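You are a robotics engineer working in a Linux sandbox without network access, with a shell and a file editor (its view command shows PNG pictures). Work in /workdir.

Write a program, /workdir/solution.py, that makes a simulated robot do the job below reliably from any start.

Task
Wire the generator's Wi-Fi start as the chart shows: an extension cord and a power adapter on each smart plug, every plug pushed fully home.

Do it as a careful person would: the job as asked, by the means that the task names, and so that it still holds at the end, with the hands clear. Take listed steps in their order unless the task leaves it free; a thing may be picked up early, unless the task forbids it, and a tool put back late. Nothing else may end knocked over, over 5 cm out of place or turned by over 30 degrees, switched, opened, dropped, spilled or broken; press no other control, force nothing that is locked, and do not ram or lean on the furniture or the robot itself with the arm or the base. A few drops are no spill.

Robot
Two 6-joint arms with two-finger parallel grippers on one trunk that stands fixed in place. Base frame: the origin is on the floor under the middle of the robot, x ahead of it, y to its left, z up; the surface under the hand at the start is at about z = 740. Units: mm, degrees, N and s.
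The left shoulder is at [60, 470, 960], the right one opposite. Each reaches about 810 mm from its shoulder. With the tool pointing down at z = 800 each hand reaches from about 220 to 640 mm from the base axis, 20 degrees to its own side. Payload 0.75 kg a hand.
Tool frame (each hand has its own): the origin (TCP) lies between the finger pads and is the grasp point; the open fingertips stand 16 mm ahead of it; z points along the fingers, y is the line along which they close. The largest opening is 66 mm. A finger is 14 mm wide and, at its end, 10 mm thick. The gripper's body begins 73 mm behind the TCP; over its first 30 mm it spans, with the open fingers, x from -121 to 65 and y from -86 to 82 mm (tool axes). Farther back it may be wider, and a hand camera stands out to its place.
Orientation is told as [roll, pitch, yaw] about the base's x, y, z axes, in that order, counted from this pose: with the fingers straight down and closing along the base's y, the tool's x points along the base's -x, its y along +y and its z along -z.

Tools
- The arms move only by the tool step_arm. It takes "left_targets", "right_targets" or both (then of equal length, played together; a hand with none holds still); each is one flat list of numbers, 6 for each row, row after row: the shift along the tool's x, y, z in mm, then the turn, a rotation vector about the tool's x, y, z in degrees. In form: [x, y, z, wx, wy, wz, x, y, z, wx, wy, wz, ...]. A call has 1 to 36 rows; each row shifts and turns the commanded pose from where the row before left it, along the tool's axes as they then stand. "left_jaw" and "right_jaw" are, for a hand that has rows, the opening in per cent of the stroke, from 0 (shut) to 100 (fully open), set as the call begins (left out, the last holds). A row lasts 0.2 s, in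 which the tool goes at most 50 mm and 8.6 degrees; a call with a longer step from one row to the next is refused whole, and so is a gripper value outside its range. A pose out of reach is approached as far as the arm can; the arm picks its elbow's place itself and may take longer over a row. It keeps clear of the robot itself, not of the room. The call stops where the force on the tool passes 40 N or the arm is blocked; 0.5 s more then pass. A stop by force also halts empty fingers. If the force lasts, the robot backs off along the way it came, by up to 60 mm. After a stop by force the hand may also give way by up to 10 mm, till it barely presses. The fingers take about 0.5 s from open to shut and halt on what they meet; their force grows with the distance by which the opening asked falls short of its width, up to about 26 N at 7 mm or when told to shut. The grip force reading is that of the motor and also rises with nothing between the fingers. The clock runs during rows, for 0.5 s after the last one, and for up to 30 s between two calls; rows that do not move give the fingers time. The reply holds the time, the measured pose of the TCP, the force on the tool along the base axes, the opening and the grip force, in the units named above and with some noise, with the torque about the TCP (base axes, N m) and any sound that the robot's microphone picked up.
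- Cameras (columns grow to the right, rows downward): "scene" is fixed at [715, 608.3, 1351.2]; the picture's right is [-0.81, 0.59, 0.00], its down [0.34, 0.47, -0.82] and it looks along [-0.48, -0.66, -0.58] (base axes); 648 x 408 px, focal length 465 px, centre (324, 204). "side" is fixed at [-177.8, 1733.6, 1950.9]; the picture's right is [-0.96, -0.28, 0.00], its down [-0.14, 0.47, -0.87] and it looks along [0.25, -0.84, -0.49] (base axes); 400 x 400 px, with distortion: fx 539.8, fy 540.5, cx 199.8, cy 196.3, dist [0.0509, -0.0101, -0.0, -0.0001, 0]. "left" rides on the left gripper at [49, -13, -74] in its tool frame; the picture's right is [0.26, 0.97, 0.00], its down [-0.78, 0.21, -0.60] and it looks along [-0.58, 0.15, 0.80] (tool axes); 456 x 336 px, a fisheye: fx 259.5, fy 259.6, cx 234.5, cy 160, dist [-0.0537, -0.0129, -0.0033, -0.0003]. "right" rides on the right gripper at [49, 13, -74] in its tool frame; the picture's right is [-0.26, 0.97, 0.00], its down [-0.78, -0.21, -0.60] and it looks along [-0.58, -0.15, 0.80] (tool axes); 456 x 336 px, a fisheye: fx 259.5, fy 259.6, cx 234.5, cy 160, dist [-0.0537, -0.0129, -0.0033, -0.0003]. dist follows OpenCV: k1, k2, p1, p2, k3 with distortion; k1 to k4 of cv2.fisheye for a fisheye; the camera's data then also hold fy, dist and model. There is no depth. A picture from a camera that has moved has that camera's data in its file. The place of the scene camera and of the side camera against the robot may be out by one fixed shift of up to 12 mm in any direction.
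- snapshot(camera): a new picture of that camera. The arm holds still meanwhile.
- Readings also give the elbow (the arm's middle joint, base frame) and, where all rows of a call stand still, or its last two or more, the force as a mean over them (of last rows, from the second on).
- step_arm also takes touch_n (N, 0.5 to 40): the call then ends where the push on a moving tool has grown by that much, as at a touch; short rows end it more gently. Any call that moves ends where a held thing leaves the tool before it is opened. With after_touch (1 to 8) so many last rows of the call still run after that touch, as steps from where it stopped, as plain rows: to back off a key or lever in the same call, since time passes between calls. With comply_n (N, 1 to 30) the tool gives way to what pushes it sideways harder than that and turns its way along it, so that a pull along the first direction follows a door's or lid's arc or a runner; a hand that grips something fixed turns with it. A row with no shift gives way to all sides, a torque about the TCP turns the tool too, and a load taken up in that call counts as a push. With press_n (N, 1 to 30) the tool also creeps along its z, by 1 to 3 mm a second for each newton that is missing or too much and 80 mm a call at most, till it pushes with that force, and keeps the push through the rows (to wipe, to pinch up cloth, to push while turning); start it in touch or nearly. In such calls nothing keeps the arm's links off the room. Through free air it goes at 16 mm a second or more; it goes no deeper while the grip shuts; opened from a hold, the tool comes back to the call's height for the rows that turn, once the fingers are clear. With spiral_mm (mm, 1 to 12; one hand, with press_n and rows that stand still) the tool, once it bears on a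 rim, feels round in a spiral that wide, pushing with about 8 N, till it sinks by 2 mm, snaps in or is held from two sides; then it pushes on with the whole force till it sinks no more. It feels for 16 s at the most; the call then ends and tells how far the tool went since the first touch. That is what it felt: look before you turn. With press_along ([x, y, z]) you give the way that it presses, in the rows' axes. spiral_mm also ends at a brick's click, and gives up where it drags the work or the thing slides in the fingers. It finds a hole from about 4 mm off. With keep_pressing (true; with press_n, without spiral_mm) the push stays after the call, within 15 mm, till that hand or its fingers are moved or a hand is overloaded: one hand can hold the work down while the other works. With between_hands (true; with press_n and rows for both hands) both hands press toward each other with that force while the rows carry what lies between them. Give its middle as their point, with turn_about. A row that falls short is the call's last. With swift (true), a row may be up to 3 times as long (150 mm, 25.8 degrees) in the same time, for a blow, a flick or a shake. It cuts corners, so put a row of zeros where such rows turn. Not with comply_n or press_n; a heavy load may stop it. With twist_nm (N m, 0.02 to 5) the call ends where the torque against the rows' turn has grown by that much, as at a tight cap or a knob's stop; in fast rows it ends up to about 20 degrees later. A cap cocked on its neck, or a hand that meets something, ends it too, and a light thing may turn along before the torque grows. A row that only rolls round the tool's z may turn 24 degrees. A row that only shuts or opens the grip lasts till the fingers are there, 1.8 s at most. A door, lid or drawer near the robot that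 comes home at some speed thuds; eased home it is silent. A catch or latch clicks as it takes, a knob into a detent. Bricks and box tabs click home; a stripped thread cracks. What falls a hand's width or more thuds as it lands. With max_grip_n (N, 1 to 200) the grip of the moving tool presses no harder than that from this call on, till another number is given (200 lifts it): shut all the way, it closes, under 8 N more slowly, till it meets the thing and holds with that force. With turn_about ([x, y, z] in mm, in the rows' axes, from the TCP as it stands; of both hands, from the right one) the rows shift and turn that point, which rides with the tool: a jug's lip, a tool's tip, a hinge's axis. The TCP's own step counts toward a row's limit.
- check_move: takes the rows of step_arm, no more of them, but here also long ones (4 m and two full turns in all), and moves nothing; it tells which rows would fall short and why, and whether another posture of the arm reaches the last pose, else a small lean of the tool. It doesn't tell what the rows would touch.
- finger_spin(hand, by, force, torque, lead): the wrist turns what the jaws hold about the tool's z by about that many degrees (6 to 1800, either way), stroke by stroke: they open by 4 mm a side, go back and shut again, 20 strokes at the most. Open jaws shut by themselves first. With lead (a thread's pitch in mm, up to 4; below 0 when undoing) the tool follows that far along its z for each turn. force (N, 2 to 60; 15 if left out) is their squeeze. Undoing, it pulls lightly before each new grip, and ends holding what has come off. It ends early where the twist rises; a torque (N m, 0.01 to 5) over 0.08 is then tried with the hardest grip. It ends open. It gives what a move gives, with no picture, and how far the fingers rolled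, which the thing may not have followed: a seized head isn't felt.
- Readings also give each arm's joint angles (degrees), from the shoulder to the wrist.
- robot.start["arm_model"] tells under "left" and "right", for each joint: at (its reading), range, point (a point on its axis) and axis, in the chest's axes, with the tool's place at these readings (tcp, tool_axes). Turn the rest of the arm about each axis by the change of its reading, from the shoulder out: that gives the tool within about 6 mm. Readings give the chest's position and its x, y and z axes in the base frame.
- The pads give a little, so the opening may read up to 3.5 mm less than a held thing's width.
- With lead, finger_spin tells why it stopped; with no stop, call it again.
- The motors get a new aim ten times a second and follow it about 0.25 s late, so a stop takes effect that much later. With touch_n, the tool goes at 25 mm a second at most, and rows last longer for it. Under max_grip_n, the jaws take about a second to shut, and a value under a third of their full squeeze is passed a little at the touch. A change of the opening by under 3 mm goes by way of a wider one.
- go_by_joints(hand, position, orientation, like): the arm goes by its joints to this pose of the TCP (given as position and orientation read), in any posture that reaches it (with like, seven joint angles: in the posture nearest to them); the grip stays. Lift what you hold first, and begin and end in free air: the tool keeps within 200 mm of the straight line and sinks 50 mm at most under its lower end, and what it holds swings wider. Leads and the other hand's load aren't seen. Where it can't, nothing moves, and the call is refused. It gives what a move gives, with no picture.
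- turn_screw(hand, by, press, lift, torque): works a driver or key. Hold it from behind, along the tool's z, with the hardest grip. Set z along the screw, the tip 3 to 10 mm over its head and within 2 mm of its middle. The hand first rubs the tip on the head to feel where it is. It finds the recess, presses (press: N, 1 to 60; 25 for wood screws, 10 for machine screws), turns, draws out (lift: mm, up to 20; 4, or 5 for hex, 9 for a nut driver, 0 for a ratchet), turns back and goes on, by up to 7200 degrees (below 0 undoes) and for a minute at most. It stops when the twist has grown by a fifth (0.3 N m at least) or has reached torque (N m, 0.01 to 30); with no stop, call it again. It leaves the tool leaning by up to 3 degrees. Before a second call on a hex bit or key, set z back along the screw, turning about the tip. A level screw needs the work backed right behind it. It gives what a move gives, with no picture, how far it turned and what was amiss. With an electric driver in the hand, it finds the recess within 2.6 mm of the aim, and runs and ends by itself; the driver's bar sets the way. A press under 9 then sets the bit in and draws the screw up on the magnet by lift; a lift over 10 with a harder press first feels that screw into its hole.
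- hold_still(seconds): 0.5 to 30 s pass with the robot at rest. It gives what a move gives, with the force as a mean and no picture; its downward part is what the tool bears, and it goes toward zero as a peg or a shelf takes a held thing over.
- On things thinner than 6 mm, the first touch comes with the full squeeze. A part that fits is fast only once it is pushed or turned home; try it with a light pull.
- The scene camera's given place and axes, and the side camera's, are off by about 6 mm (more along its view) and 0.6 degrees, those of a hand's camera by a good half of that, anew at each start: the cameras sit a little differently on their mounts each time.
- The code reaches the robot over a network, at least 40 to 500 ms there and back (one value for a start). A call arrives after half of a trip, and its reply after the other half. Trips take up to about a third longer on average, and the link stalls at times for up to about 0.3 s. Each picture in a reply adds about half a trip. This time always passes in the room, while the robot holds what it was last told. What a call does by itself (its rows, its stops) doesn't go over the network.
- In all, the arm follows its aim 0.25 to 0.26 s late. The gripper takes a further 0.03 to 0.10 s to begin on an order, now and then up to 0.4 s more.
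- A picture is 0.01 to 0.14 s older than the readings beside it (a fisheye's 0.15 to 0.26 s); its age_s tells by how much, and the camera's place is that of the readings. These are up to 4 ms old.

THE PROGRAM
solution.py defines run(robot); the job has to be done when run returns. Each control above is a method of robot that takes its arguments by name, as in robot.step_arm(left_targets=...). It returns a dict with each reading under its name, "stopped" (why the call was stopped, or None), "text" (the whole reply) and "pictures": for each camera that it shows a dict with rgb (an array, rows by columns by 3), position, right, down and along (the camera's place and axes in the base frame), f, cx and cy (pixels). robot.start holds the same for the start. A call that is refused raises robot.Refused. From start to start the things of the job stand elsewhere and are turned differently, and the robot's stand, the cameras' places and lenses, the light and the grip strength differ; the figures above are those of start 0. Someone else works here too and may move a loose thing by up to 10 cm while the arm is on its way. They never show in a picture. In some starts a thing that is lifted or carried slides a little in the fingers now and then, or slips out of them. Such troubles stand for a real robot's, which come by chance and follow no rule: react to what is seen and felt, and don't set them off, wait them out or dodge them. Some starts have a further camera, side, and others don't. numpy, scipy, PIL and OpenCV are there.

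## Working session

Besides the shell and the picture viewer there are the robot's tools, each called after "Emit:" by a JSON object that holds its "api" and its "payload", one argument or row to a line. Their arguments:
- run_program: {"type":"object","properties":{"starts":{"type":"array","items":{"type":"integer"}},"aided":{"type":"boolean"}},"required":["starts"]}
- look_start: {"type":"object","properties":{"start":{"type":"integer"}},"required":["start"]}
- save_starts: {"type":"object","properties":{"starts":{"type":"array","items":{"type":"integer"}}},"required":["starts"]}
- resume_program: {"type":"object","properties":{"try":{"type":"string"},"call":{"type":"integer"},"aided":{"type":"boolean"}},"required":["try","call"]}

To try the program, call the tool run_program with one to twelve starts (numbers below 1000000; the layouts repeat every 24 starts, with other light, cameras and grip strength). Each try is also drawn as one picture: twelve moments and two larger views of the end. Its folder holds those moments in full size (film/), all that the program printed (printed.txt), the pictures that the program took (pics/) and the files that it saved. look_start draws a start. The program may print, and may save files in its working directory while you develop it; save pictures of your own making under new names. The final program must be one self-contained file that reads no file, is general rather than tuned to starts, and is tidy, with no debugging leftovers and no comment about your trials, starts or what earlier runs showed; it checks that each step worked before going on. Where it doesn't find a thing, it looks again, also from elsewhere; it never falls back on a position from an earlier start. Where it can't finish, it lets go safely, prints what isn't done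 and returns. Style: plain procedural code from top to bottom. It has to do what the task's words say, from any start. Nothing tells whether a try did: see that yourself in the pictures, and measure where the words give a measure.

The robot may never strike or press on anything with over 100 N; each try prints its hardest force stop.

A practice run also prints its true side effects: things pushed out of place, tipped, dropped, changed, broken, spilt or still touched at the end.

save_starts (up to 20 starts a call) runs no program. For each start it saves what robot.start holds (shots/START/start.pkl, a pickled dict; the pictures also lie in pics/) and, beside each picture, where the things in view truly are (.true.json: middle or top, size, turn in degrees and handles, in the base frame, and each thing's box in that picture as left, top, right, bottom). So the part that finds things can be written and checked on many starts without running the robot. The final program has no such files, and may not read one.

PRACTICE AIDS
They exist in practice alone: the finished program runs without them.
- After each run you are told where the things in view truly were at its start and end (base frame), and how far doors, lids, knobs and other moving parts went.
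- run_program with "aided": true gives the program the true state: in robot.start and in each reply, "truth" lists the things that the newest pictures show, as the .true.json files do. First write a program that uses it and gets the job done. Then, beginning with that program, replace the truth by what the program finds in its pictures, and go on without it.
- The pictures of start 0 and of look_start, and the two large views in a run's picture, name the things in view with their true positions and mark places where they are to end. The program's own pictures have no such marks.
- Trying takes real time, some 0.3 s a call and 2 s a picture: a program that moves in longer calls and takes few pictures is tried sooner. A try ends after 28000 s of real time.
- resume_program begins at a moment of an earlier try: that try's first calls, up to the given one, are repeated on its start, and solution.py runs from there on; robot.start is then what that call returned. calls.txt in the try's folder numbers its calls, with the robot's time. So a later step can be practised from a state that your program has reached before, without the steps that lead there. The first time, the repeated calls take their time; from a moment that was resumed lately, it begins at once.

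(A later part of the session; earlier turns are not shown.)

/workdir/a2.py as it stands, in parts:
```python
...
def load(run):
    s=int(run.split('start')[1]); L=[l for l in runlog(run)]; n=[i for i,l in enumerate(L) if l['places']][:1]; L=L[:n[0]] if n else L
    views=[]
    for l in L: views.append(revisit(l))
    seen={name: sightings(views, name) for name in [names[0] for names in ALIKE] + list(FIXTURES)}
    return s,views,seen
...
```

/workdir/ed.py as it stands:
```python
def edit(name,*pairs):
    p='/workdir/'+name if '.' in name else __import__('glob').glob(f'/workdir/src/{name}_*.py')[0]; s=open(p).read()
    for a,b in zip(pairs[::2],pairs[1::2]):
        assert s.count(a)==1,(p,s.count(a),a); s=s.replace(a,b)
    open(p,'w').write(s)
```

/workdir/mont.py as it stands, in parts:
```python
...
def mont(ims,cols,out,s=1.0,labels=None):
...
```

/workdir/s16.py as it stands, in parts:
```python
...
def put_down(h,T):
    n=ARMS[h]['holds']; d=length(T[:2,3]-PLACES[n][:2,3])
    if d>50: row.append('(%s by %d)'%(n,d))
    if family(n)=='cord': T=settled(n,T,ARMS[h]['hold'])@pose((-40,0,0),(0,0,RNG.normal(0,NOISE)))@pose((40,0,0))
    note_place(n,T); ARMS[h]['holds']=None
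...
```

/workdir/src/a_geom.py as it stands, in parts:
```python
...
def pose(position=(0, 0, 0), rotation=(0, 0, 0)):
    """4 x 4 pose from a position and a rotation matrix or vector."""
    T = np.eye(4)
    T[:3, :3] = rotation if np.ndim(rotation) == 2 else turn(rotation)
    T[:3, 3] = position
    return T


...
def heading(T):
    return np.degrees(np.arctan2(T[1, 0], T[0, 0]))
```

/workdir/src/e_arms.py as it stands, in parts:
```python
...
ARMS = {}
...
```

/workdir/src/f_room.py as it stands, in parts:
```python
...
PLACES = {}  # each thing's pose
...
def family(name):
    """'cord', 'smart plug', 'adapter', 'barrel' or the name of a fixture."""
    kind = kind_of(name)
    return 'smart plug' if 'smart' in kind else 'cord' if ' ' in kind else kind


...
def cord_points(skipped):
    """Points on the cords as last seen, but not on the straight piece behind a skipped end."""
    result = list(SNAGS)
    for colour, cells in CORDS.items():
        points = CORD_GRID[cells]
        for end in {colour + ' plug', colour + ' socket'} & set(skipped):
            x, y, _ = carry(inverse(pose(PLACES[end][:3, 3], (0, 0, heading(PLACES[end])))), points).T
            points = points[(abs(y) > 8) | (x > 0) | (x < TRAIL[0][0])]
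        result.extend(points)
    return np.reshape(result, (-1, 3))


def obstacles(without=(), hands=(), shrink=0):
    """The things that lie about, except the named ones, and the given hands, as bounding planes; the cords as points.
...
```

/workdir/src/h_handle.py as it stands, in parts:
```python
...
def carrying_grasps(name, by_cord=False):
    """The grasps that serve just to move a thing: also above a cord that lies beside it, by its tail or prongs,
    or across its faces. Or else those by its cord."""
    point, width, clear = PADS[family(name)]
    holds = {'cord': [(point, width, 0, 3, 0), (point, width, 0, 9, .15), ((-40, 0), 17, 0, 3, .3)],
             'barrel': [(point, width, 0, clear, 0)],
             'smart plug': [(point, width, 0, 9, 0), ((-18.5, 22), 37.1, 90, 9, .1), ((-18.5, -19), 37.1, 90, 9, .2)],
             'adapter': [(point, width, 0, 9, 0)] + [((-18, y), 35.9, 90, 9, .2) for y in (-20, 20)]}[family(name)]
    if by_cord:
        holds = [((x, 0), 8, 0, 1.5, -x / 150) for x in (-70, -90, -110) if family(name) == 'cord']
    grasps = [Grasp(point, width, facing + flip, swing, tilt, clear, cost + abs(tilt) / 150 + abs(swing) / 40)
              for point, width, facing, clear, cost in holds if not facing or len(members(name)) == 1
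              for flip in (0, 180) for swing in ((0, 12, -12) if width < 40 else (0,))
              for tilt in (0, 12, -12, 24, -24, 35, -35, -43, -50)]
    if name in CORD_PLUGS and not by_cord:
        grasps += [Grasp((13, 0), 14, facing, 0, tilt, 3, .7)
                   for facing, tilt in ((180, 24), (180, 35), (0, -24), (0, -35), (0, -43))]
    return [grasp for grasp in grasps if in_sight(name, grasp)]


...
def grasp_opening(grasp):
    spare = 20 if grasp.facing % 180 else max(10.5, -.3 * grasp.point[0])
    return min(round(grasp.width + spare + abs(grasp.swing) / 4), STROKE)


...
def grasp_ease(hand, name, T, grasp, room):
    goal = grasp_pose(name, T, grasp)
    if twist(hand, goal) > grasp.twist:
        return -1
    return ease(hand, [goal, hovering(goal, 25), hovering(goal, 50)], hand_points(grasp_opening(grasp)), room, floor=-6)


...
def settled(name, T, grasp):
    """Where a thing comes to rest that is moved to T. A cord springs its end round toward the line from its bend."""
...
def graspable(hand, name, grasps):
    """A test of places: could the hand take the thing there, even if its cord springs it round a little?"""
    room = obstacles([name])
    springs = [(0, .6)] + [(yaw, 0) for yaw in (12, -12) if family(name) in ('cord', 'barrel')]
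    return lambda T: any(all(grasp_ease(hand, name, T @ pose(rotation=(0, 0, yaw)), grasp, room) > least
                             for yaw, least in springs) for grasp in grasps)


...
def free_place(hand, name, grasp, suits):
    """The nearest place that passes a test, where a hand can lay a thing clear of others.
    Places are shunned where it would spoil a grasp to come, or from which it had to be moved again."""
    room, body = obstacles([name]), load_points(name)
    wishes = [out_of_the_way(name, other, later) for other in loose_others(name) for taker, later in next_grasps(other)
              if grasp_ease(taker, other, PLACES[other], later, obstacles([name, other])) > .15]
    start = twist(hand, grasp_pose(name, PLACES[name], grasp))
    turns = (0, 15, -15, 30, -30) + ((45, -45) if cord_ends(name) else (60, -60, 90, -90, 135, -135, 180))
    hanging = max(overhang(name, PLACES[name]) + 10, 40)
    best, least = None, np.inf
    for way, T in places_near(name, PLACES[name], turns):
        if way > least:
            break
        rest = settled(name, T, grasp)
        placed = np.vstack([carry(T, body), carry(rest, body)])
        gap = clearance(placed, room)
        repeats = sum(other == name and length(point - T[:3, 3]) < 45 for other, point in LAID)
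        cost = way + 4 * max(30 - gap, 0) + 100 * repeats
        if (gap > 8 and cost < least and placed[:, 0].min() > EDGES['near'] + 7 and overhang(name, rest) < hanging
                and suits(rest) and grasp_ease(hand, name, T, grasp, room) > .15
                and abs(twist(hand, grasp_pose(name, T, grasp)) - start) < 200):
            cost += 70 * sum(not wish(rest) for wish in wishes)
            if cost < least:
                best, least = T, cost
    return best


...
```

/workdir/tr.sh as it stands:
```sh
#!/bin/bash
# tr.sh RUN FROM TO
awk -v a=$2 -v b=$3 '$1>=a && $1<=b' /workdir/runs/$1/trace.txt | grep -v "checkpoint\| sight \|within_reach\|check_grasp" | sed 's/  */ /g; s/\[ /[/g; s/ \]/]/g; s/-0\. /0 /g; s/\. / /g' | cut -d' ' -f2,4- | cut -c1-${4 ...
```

```bash
cd /workdir && cat > e22.py <<'E'
from ed import edit
edit('h',
"""    holds = {'cord': [(point, width, 0, 3, 0), (point, width, 0, 9, .15), ((-40, 0), 17, 0, 3, .3)],
""","""    holds = {'cord': [(point, width, 0, 3, 0), (point, width, 0, 9, .15), ((-40, 0), 17, 0, 3, .3)]
             + [((-6, y), width, 0, 6, .4) for y in (-3, 3)],
""",
"for x in (-70, -90, -110) if","for x in (-70, -95, -120, -145) if",
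"    spare = 20 if grasp.facing % 180 else max(10.5, -.3 * grasp.point[0])","    spare = 20 if grasp.facing % 180 or grasp.point[0] < -50 else 11",
'''    """A test of places: could the hand take the thing there, even if its cord springs it round a little?"""
    room = obstacles([name])
    springs = [(0, .6)] + [(yaw, 0) for yaw in (12, -12) if family(name) in ('cord', 'barrel')]
    return lambda T: any(all(grasp_ease(hand, name, T @ pose(rotation=(0, 0, yaw)), grasp, room) > least
                             for yaw, least in springs) for grasp in grasps)
''','''    """A test of places, from 0 to 1: could the hand take the thing there, even if its cord springs it round a little?"""
    room = obstacles([name])
    springs = (0, 12, -12) if family(name) in ('cord', 'barrel') else (0,)

    def able(T, yaw, least):
        return any(grasp_ease(hand, name, T @ pose(rotation=(0, 0, yaw)), grasp, room) > least for grasp in grasps)

    return lambda T: able(T, 0, .5) and np.mean([able(T, yaw, .1) for yaw in springs])
''',
"            cost += 70 * sum(","            cost += 200 * (1 - suits(rest)) + 70 * sum(")
edit('f',"(abs(y) > 8)","(abs(y) > 7)")
edit('s16.py',"    if d>50: row.append('(%s by %d)'%(n,d))","    if d>50 or family(n)=='cord': row.append('(%s by %d)'%(n,d) if family(n)!='cord' else '(%s/%d>%s/%d)'%(PLACES[n][:2,3].round().astype(int),heading(PLACES[n]),T[:2,3].round().astype(int),heading(settled(n,T,ARMS[h]['hold']))))")
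E
python3 e22.py; (python3 s16.py '[12,13,20,23,15]' 0 > /tmp/a0 2>&1 & python3 s16.py '[2,21,7]' 1 > /tmp/a1 2>&1; wait); sort -n /tmp/a0 /tmp/a1 | sed 's/fetch /f/g; s/ by / /g'; python3 -c "
import pickle; from mont import *
mont(pickle.load(open('/tmp/ims0.pkl','rb'))+pickle.load(open('/tmp/ims1.pkl','rb')),4,'v/a.png',1.4,[12,13,20,23,15,2,21,7])"
```

```text
2 24s fr redS #0; (redS 84); fl or socket #0; ([436  73]/-130>[446  70]/-108); fl or plug #0; ([482  35]/-130>[468 172]/-127); fl redS #
7 18s fr STOP barrel #0; (STOP barrel 113); fr START adapter #0; (greenS 80); fr redS #0; (redS 65); fr or socket #0; ([510 -46]/-112>[420 -26]/-101); fr or plug #4; ([566 -68]/-111>[473  31]/-110); fl or plug #0; ([453  33]/-110>[290  75]/-134)
12 21s fr STOP barrel #0; (STOP barrel 134); fr START adapter #0; (greenS 80); fr STOP adapter #0; fl or plug #0; ([483  99]/-96>[489 100]/-82)
13 24s fr STOP barrel #0; (STOP barrel 113); (greenS 99); fl redS #0; (redS 166); fl or plug #0; ([511 119]/-102>[538  80]/-84)
15 16s fr STOP barrel #0; (STOP barrel 134); fr STOP adapter #0; fl or socket -6#2; ([528 132]/-90>[514 114]/-78); fl or plug #0; ([566 146]/-60>[399 204]/-87)
20 29s fr STOP barrel #0; (STOP barrel 82); fr greenS #0; (greenS 60); fr redS #0; fl or plug #0; ([517 103]/-114>[337 243]/-135)
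21 102s fr redS #0; (redS 139); fl or socket #0; ([494  78]/-121>[464  76]/-103); fl redS #3; fr or plug 13#4; ([542  44]/-126>[505  83]/-125); fl or plug #0; ([497  87]/-125>[460 206]/-128); fr redS #; (redS 60)
23 27s fr STOP barrel #0; (STOP barrel 84); (greenS 50); fl green socket #0; ([280  99]/-78>[380 199]/-65); meet green socket [-45. -62.  40.]; (greenS 100); fr redS #0; (redS 134); fl or socket #0; ([432  98]/-117>[422  97]/-97); fl or plug #0; ([486  71]/-116>[389 230]/-125); fl redS #
```

View /workdir/v/a.png

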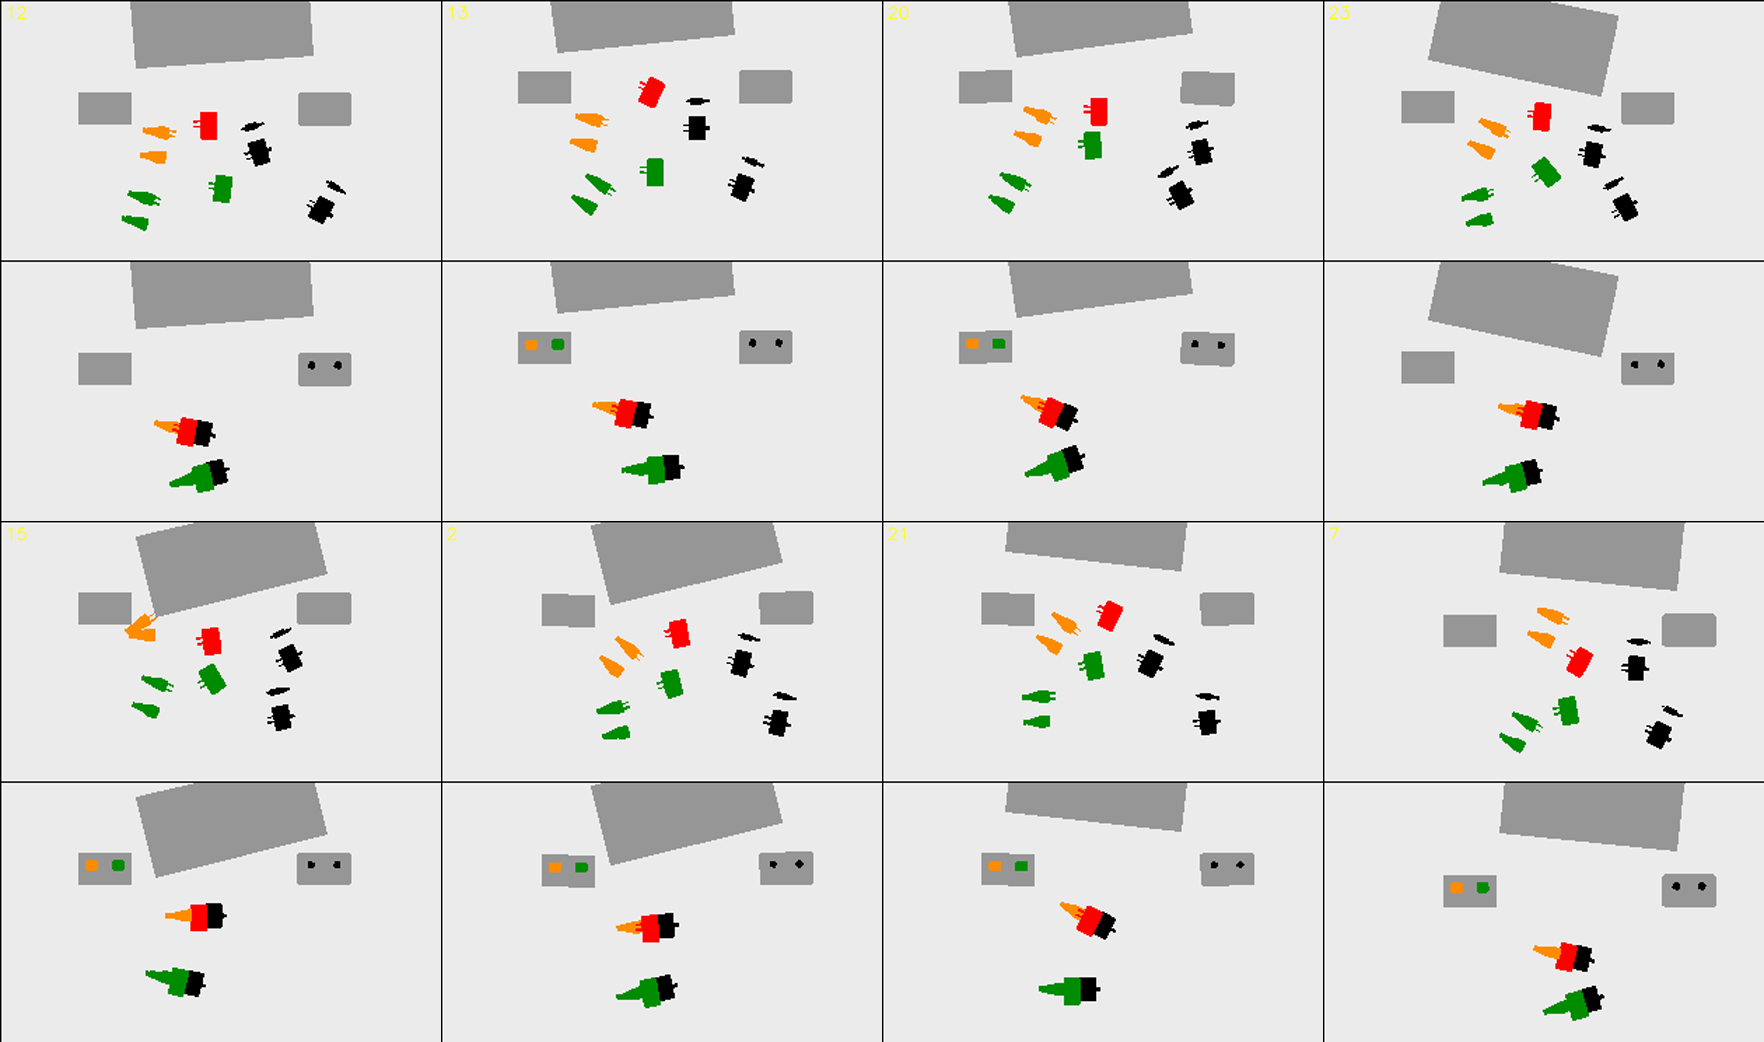

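```bash
cd /workdir && cat mk.sh && wc -l src/*.py && ls && cat sm.sh ev.sh
```

```text
#!/bin/bash
# no arguments: the final program; else the sources with the given development files
cd /workdir; cat src/*.py "$@" > solution.py; python3 -m py_compile solution.py
   60 src/a_geom.py
  140 src/b_shapes.py
  231 src/c_vision.py
  130 src/d_detect.py
  223 src/e_arms.py
  189 src/f_room.py
  256 src/g_look.py
  392 src/h_handle.py
  260 src/i_insert.py
   54 src/j_run.py
 1935 total
__pycache__
a1.py
a2.py
a3.py
crop.py
det0.pkl
det1.pkl
dev0.py
dev1.py
dev_arm.py
devviz.py
e1.py
e16.py
e17.py
e18.py
e19.py
e20.py
e21.py
e22.py
ed.py
ev.sh
fetches.pkl
fits0.pkl
hook.py
lay0.pkl
lay1.pkl
mk.sh
mont.py
off.py
old
pics
runs
s1.py
s10.py
s11.py
s12.py
s13.py
s14.py
s15.py
s16.py
s17.py
s18.py
s19.py
s2.py
s20.py
s21.py
s22.py
s23.py
s24.py
s25.py
s26.py
s27.py
s28.py
s3.py
s30.py
s31.py
s32.py
s33.py
s34.py
s35.py
s36.py
s37.py
s38.py
s39.py
s4.py
s40.py
s41.py
s42.py
s43.py
s44.py
s45.py
s46.py
s47.py
s48.py
s49.py
s5.py
s50.py
s51.py
s52.py
s53.py
s6.py
s7.py
s8.py
s9.py
shots
show.py
sm.sh
solution.py
src
start0
t.py
t2.py
t3.py
tips.sh
tr.sh
v
vp.sh
#!/bin/bash
# summary of a run's traces
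for d in /workdir/runs/$1_start*; do echo "== $(basename $d) $(tail -1 $d/trace.txt | sed 's/  */ /g') | $(grep -c 'heard: snap' $d/trace.txt) snaps | $(tail -1 $d/printed.txt | cut -c1-120)"; grep "TROUBLE\|heard: pop\|heard: thud" $d/trace.txt | sed 's/  */ /g; s/TROUBLE //' | cut -d' ' -f2,4- | cut -c1-80 | head -${2:-8}; done
#!/bin/bash
# ev.sh RUN FROM TO [n]: main events
/workdir/tr.sh $1 $2 $3 150 | grep -v "fit m\|run_up\|pair\| r p\| l p\|let_go\|glance\|park\|find\|tips\|recover\| pick \|pads\|stand_by\|enter\| push " | head -${4:-80}
```

```bash
cd /workdir && cat src/h_handle.py
```

```text
# ---------------------------------------------------------------- picking up and putting down

# The fingers lean toward the thing's x axis turned by facing and swing; the pads meet it at point, where it is
# width across; the fingertips stay above the bench by clear; the wrist is wound up by no more than twist.
Grasp = namedtuple('Grasp', 'point width facing swing tilt clear cost twist', defaults=[360])
CORDED_TWIST = 50  # a wrist wound farther would have to swing a cord the long way round
PADS = {'cord': ((-14, 0), 26.6, 2.), 'barrel': ((-12, 0), 12.6, 1.5),
        'smart plug': ((-18.5, 5.1), 61.7, 3.), 'adapter': ((-18, 0), 55.4, 3.)}


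def working_grasps(name, facing=0):
    """The grasps that leave a thing's mating face free and in the camera's sight."""
    point, width, clear = PADS[family(name)]
    swings = {'barrel': (0, 5, -5, 10, -10, 20, -20), 'cord': (0, 4, -4)}.get(family(name), (0,))
    corded = any(family(other) != 'smart plug' for other, _ in members(name))
    most = CORDED_TWIST if corded else 360
    return [Grasp(point, width, facing, swing, tilt, clear, abs(swing) * width / 300 + cost, most)
            for tilt, cost in {35: 0, 32: .15, 39: .15, 43: .4, 29.5: .45}.items() for swing in swings]


def next_grasps(name):
    """The hand and the plainest grasp for a loose thing's next joint, if it has one to make."""
    joined = [family(other) for other, _ in members(name)]
    if joined[0] == 'smart plug':
        takers = [('left', 180)] if 'adapter' not in joined else [('right', 0)] if 'cord' not in joined else []
    else:
        takers = [('left' if joined[0] == 'cord' else 'right', 0)]
    return [(hand, working_grasps(name, facing)[0]) for hand, facing in takers]


def carrying_grasps(name, by_cord=False):
    """The grasps that serve just to move a thing: also above a cord that lies beside it, by its tail or prongs,
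    or across its faces. Or else those by its cord."""
    point, width, clear = PADS[family(name)]
    holds = {'cord': [(point, width, 0, 3, 0), (point, width, 0, 9, .15), ((-40, 0), 17, 0, 3, .3)]
             + [((-6, y), width, 0, 6, .4) for y in (-3, 3)],
             'barrel': [(point, width, 0, clear, 0)],
             'smart plug': [(point, width, 0, 9, 0), ((-18.5, 22), 37.1, 90, 9, .1), ((-18.5, -19), 37.1, 90, 9, .2)],
             'adapter': [(point, width, 0, 9, 0)] + [((-18, y), 35.9, 90, 9, .2) for y in (-20, 20)]}[family(name)]
    if by_cord:
        holds = [((x, 0), 8, 0, 1.5, -x / 150) for x in (-70, -95, -120, -145) if family(name) == 'cord']
    grasps = [Grasp(point, width, facing + flip, swing, tilt, clear, cost + abs(tilt) / 150 + abs(swing) / 40)
              for point, width, facing, clear, cost in holds if not facing or len(members(name)) == 1
              for flip in (0, 180) for swing in ((0, 12, -12) if width < 40 else (0,))
              for tilt in (0, 12, -12, 24, -24, 35, -35, -43, -50)]
    if name in CORD_PLUGS and not by_cord:
        grasps += [Grasp((13, 0), 14, facing, 0, tilt, 3, .7)
                   for facing, tilt in ((180, 24), (180, 35), (0, -24), (0, -35), (0, -43))]
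    return [grasp for grasp in grasps if in_sight(name, grasp)]


def in_sight(name, grasp):
    """Whether the camera sees the thing well from just above a grasp."""
    camera = hovering(grasp_pose(name, np.eye(4), grasp), 25) @ MOUNTS['left']
    _, down, along = middle(SHAPES[kind_of(name)], inverse(camera))
    return abs(down) < .6 * along


def grasp_opening(grasp):
    spare = 20 if grasp.facing % 180 or grasp.point[0] < -50 else 11
    return min(round(grasp.width + spare + abs(grasp.swing) / 4), STROKE)


def grasp_pose(name, T, grasp):
    """The tool's pose for a grasp on a thing that lies at T."""
    up = T[:3, 2] * np.sign(T[2, 2]) if family(name) in ('smart plug', 'adapter') else np.array((0, 0, 1.))
    side = np.cross(up, T[:3, 0]) / length(np.cross(up, T[:3, 0]))
    frame = pose(carry(T, (*grasp.point, 0)), np.c_[T[:3, 0], side, np.cross(T[:3, 0], side)])
    tilt = np.radians(grasp.tilt)
    reach = (SHAPES[kind_of(name)]['rest'] - grasp.clear - 7 * abs(np.sin(tilt))) / np.cos(tilt)
    return frame @ leaning((0, 0, 0), grasp.facing + grasp.swing, grasp.tilt) @ pose((0, 0, reach - 16))


def downward(T):
    """The way to come down to a grasp so that the camera keeps the thing in sight."""
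    way = T[:3, :3] @ (-.574, 0, .819) - (0, 0, 1)
    return way / length(way)


def hovering(T, height):
    return pose(height * downward(T) / downward(T)[2]) @ T


def grasp_ease(hand, name, T, grasp, room):
    goal = grasp_pose(name, T, grasp)
    if twist(hand, goal) > grasp.twist:
        return -1
    return ease(hand, [goal, hovering(goal, 25), hovering(goal, 50)], hand_points(grasp_opening(grasp)), room, floor=-6)


def best_grasps(hands, name, grasps, room, least):
    """The hands and grasps that can take a thing where it lies with the least ease given, the best first."""
    rated = [(grasp.cost - freedom + FUMBLES.count((hand, name, grasp.point, grasp.facing)), hand, grasp)
             for hand in hands for grasp in grasps
             for freedom in [grasp_ease(hand, name, PLACES[name], grasp, room)] if freedom > least]
    return [(hand, grasp) for _, hand, grasp in sorted(rated)]


def places_near(name, T, turns):
    """Flat poses for a thing round about a pose, each with how far off it is, the nearest first."""
    shifts = np.arange(-200, 201, 20)
    shape = SHAPES[kind_of(name)]
    centre = middle(shape, np.eye(4)) * (1, 1, 0)
    x, y, _ = carry(T, centre)
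    for way, dx, dy, yaw in sorted((np.hypot(dx, dy) + abs(yaw), dx, dy, yaw)
                                   for dx, dy, yaw in product(shifts, shifts, turns)):
        place = pose((x + dx, y + dy, BENCH + shape['rest']), (0, 0, heading(T) + yaw)) @ pose(-centre)
        if EDGES['near'] < x + dx < 580 and -420 < y + dy < 330 and tethered(name, place):
            yield way, place


def settled(name, T, grasp):
    """Where a thing comes to rest that is moved to T. A cord springs its end round toward the line from its bend."""
    if family(name) != 'cord':
        return T
    was = heading(PLACES[name])
    aside = (turn((0, 0, -was)) @ (T[:3, 3] - PLACES[name][:3, 3]))[1]
    spring = wrap(was + np.degrees(np.arctan(aside / BEND)) - heading(T)) * (.55 if grasp.point[0] > -20 else .9)
    return T @ pose((-40, 0, 0), (0, 0, spring)) @ pose((40, 0, 0))


def graspable(hand, name, grasps):
    """A test of places, from 0 to 1: could the hand take the thing there, even if its cord springs it round a little?"""
    room = obstacles([name])
    springs = (0, 12, -12) if family(name) in ('cord', 'barrel') else (0,)

    def able(T, yaw, least):
        return any(grasp_ease(hand, name, T @ pose(rotation=(0, 0, yaw)), grasp, room) > least for grasp in grasps)

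    return lambda T: able(T, 0, .5) and np.mean([able(T, yaw, .1) for yaw in springs])


def out_of_the_way(name, other, grasp):
    """A test of places: would the thing there leave room for a grasp on another?"""
    solids = np.array([walls(carry(T, solid)) for member, T in members(name)
                       for solid in [bounds(kind_of(member))] + [brick(*TRAIL)] * (family(member) == 'cord')])
    needed = carry(grasp_pose(other, PLACES[other], grasp), hand_points(grasp_opening(grasp)))
    return lambda T: outside(carry(inverse(T), needed), solids) > 8


def loose_others(name):
    """The other things that are not plugged in, the nearest first."""
    return sorted((other for other in PLACES if ' ' in other and other != name and other not in SEATS),
                  key=lambda other: length(PLACES[other][:3, 3] - PLACES[name][:3, 3]))


def free_place(hand, name, grasp, suits):
    """The nearest place that passes a test, where a hand can lay a thing clear of others.
    Places are shunned where it would spoil a grasp to come, or from which it had to be moved again."""
    room, body = obstacles([name]), load_points(name)
    wishes = [out_of_the_way(name, other, later) for other in loose_others(name) for taker, later in next_grasps(other)
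              if grasp_ease(taker, other, PLACES[other], later, obstacles([name, other])) > .15]
    start = twist(hand, grasp_pose(name, PLACES[name], grasp))
    turns = (0, 15, -15, 30, -30) + ((45, -45) if cord_ends(name) else (60, -60, 90, -90, 135, -135, 180))
    hanging = max(overhang(name, PLACES[name]) + 10, 40)
    best, least = None, np.inf
    for way, T in places_near(name, PLACES[name], turns):
        if way > least:
            break
        rest = settled(name, T, grasp)
        placed = np.vstack([carry(T, body), carry(rest, body)])
        gap = clearance(placed, room)
        repeats = sum(other == name and length(point - T[:3, 3]) < 45 for other, point in LAID)
        cost = way + 4 * max(30 - gap, 0) + 100 * repeats
        if (gap > 8 and cost < least and placed[:, 0].min() > EDGES['near'] + 7 and overhang(name, rest) < hanging
                and suits(rest) and grasp_ease(hand, name, T, grasp, room) > .15
                and abs(twist(hand, grasp_pose(name, T, grasp)) - start) < 200):
            cost += 200 * (1 - suits(rest)) + 70 * sum(not wish(rest) for wish in wishes)
            if cost < least:
                best, least = T, cost
    return best


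def sight(hand, name, radius, least):
    """Looks at a thing from close by and notes where it lies."""
    view, shape = look(hand), shape_of(name)
    round_shape = family(name) in ('cord', 'barrel')
    turns = [(roll, 0, yaw) for yaw in ((-8, 0, 8) if radius > 10 else (0,))
             for roll in ((0, 90) if family(name) == 'cord' and radius > 10 else (0,))]
    found = refine(view, shape, PLACES[name], radius, (6, 6, 3, 8 if round_shape else 2, 3, 6), turns)
    if found['match'] < (least if colour_share(view, shape, found['T']) > .5 else .75):
        raise Trouble(f'the {name} is not where it was')
    note_place(name, grounded(shape, found))


def fall_short(hand, goal):
    """How far a hand has stopped from its goal. If it has met something on the way down, it stops pressing on it."""
    short = tool_now(hand)[:3, 3] - goal[:3, 3]
    if short[2] > 2.5:
        relax([hand])
    return short


def take(hand, name, grasp, working):
    """Comes down on a thing, guided by the camera, shuts the fingers and lifts it."""
    def goal():
        return grasp_pose(name, PLACES[name], grasp)

    over = 2 * SHAPES[kind_of(name)]['rest'] - grasp.clear + 4
    room_to_err = np.clip((grasp_opening(grasp) - grasp.width) / 6, .8, 2)
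    travel(hand, hovering(goal(), over + 30), **jaw(hand, grasp_opening(grasp)))
    sight(hand, name, 30, .55 if working else .4)
    for attempt in range(8):
        run_up(hand, hovering(goal(), over), downward(goal()), attempt)
        sight(hand, name, 6, .55 if working else .4)
        miss = offset(inverse(hovering(goal(), over)) @ tool_now(hand))
        if abs(miss[1]) < room_to_err and length(miss[:3]) < 3 and length(miss[3:]) < 3:
            break
    else:
        raise Trouble(f'the hand does not settle over the {name}')
    for _ in range(2):
        drive({hand: onward(hand, goal())}, pace=8)
        if tool_now(hand)[2, 3] < goal()[2, 3] + 2.5 or force_now(hand)[2] > 7:
            break
    short = fall_short(hand, goal())
    tips = carry(tool_now(hand), [(0, side * (opening_now(hand) / 2 + 2), 18) for side in (1, -1)])
    if length(short) < 13:
        grip(hand, 0)
    blocked = length(short) >= 13 or opening_now(hand) > grasp.width + (3.5 if working else 10)
    if blocked or short[2] > 4.5:
        SNAGS.extend(tips)
    if blocked:
        raise Trouble(f'something is in the way at the {name}')
    grasp = grasp._replace(swing=0, clear=grasp.clear + max(short[2] - 1, 0))
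    flat = pose((0, 0, 0), (0 if PLACES[name][2, 2] > 0 or family(name) != 'smart plug' else 180, 0, 0))
    inside = inverse(grasp_pose(name, flat, grasp)) @ flat
    if family(name) == 'cord' and working and 18 < opening_now(hand) < 23:
        inside = inside @ pose(rotation=(90, 0, 0))
    elif opening_now(hand) < grasp.width - (4 if working else grasp.width / 2):
        raise Trouble(f'the fingers did not shut squarely on the {name}')
    ARMS[hand].update(holds=name, grasp=inside, hold=grasp)
    for end, _ in cord_ends(name):
        CORDS.pop(end.split()[0], None)
    go_straight(hand, hovering(tool_now(hand), 30))


def held_pose(hand):
    return tool_now(hand) @ ARMS[hand]['grasp']


def held_shape(hand, host=None):
    """The shape of what a hand holds. Over a box its prongs look dark instead of bright."""
    shape = shape_of(ARMS[hand]['holds'])
    return {**shape, 'solids': [(solid, 'black' if mix == 'white' and host in FIXTURES else mix)
                                for solid, mix in shape['solids']]}


def check_grasp(hand, host=None):
    """Measures how the thing sits in the fingers, where it may have slid, pivoted or rolled, and that it still sits well.
    At the host it has been measured before, and is taken to have shifted only if that fits better."""
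    arm, view, shape = ARMS[hand], look(hand), held_shape(hand, host)
    pivots = range(-12, 13, 3) if family(arm['holds']) == 'cord' else [0]
    rolls = range(-60, 61, 15) if len(pivots) > 1 and not host and opening_now(hand) > 26.7 else [0]
    guesses = [tool_now(hand) @ pose((0, 0, 8), (0, angle, 0)) @ pose((0, 0, -8)) @ arm['grasp']
               @ pose(rotation=(roll, 0, 0)) for angle in pivots for roll in rolls]
    found = max((refine(view, shape, T, 16, (4, 4, 4, 2, 2, 2)) for T in guesses), key=lambda found: found['match'])
    if host:
        steady = refine(view, shape, held_pose(hand), 0, (2, 2, 1, 1, 1, 1))
        found = steady if steady['match'] > found['match'] - (.025 if len(pivots) > 1 else .08) else found
    if found['match'] < (.3 if host else .5):
        raise Trouble(f'the {arm["holds"]} is not seen in the fingers')
    arm['grasp'] = arm['mount'] @ found['T']
    usual = (*arm['hold'].point, 4 * (family(arm['holds']) == 'barrel'))
    along, *across = carry(inverse(arm['grasp']), (0, 0, 8)) - usual
    lean = np.degrees(np.arcsin(abs(arm['grasp'][2, 0])))
    if abs(along) > 7 or length(across) > 6 or not 25 < lean < 52:
        raise Trouble(f'the {arm["holds"]} has shifted in the fingers')


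def let_go(hand):
    """Opens the fingers and draws the hand back."""
    arm = ARMS[hand]
    if arm['holds'] and arm['holds'] not in SEATS:
        note_place(arm['holds'], held_pose(hand))
    arm['holds'] = None
    grip(hand, opening_now(hand) + 12)
    T = tool_now(hand)
    go_straight(hand, raised(T @ pose((0, 0, -25)), 25))


def put_down(hand, T):
    arm = ARMS[hand]
    goal = grasp_pose(arm['holds'], T, arm['hold'])
    travel(hand, hovering(goal, 25), pace=25)
    go_straight(hand, goal, pace=8)
    fall_short(hand, goal)
    let_go(hand)


def lay_down(hand):
    """Puts what the hand holds on the nearest free place; a smart plug where it can be taken for its next joint."""
    name, grasp = ARMS[hand]['holds'], ARMS[hand]['hold']
    note_place(name, held_pose(hand))
    tests = [graspable(taker, name, [later]) for taker, later in next_grasps(name) if family(name) == 'smart plug']
    for suits in tests + [lambda T: True]:
        place = free_place(hand, name, grasp, suits)
        if place is not None:
            return put_down(hand, place)
    raise Trouble(f'there is no room for the {name}')


def fetch(movers, name, suits, shrink, seen_by=None, by_cord=False):
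    """Moves a thing, with one of the given hands, to a place that passes a test; tells whether it could."""
    grasps = carrying_grasps(name, by_cord)
    for mover, grasp in best_grasps(movers, name, grasps, obstacles([name], shrink=shrink), 0)[:12:2]:
        place = free_place(mover, name, grasp, suits)
        if place is not None:
            park(OTHER[mover])
            if mover != seen_by:
                find(mover, name)
            FUMBLES.append((mover, name, grasp.point, grasp.facing))
            take(mover, name, grasp, False)
            put_down(mover, place)
            FUMBLES.pop()
            LAID.append((name, place[:3, 3]))
            if mover != seen_by:
                park(mover)
            return True
    return False


def hand_over(hand, name):
    """If this hand cannot even lift a thing, has the other lay it where it can."""
    grasps = carrying_grasps(name)
    plain = [grasp for grasp in grasps if grasp.tilt in (0, 35) and grasp.cost < .25]
    return (not best_grasps([hand], name, grasps, obstacles([name], shrink=8), 0)
            and fetch([OTHER[hand]], name, graspable(hand, name, plain), 8))


def make_way(hands, name, grasps, shrink):
    """Moves aside a loose neighbour that keeps the hands from these grasps on a thing; tells whether it could."""
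    for other in loose_others(name)[:3]:
        for _, grasp in best_grasps(hands, name, grasps, obstacles([name, other]), .15)[:1]:
            aside = out_of_the_way(other, name, grasp)
            if not aside(PLACES[other]) and fetch(SIDE, other, aside, shrink):
                return True
    return False


def bring_closer(hand, name, facing):
    """Moves a thing at least part of the way to where a hand works best; tells whether it could."""
    def awkward(T):
        return length(T[:2, 3] - (410, 90 * SIDE[hand])) + 2 * abs(wrap(heading(T) + facing + 100 * SIDE[hand]))

    return fetch(SIDE, name, lambda T: awkward(T) < awkward(PLACES[name]) - 70, 8, hand)


def make_room(name):
    """Moves a near neighbour well away from a thing; tells whether it could."""
    def away(T):
        return length(T[:3, 3] - PLACES[name][:3, 3])

    return any(fetch(SIDE, other, lambda T: away(T) > max(away(PLACES[other]) + 70, 200), 8)
               for other in loose_others(name)[:3] if away(PLACES[other]) < 220)


def rearrange(hand, name, facing):
    """Moves a thing or a neighbour so that a hand may get at it; tells whether it could.
    The safest ways come first, but fall back each time they have been tried."""
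    working, carrying = working_grasps(name, facing), carrying_grasps(name)
    suits = graspable(hand, name, working[:1])
    ways = [(fetch, SIDE, name, suits, 0, hand), (make_way, [hand], name, working, 0),
            (fetch, SIDE, name, suits, 8, hand), (make_way, SIDE, name, carrying, 8), (hand_over, hand, name),
            (fetch, SIDE, name, suits, 0, hand, True), (bring_closer, hand, name, facing), (make_room, name)]
    for number in sorted(range(len(ways)), key=lambda number: number + 1.6 * TRIED.count((name, number))):
        TRIED.append((name, number))
        if ways[number][0](*ways[number][1:]):
            return True
        TRIED.pop()
    return False


def within_reach(hand, name, facing=0):
    """Finds a thing and rearranges until a working grasp is possible, if need be a tight one; returns that grasp."""
    grasps = working_grasps(name, facing)
    busy = [other for other in SIDE if ARMS[other]['holds']]
    for moves in range(7):
        find(hand, name)
        choices = best_grasps([hand], name, grasps, obstacles([name], busy), 0 if moves or busy else .15)
        if choices or busy or moves == 6 or not rearrange(hand, name, facing):
            break
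    choices = choices or best_grasps([hand], name, grasps, obstacles([name], busy, 8), 0)
    if not choices:
        raise Trouble(f'the {name} is out of reach')
    return choices[0][1]


def pick(hand, name, facing=0):
    take(hand, name, within_reach(hand, name, facing), True)
    check_grasp(hand)
```

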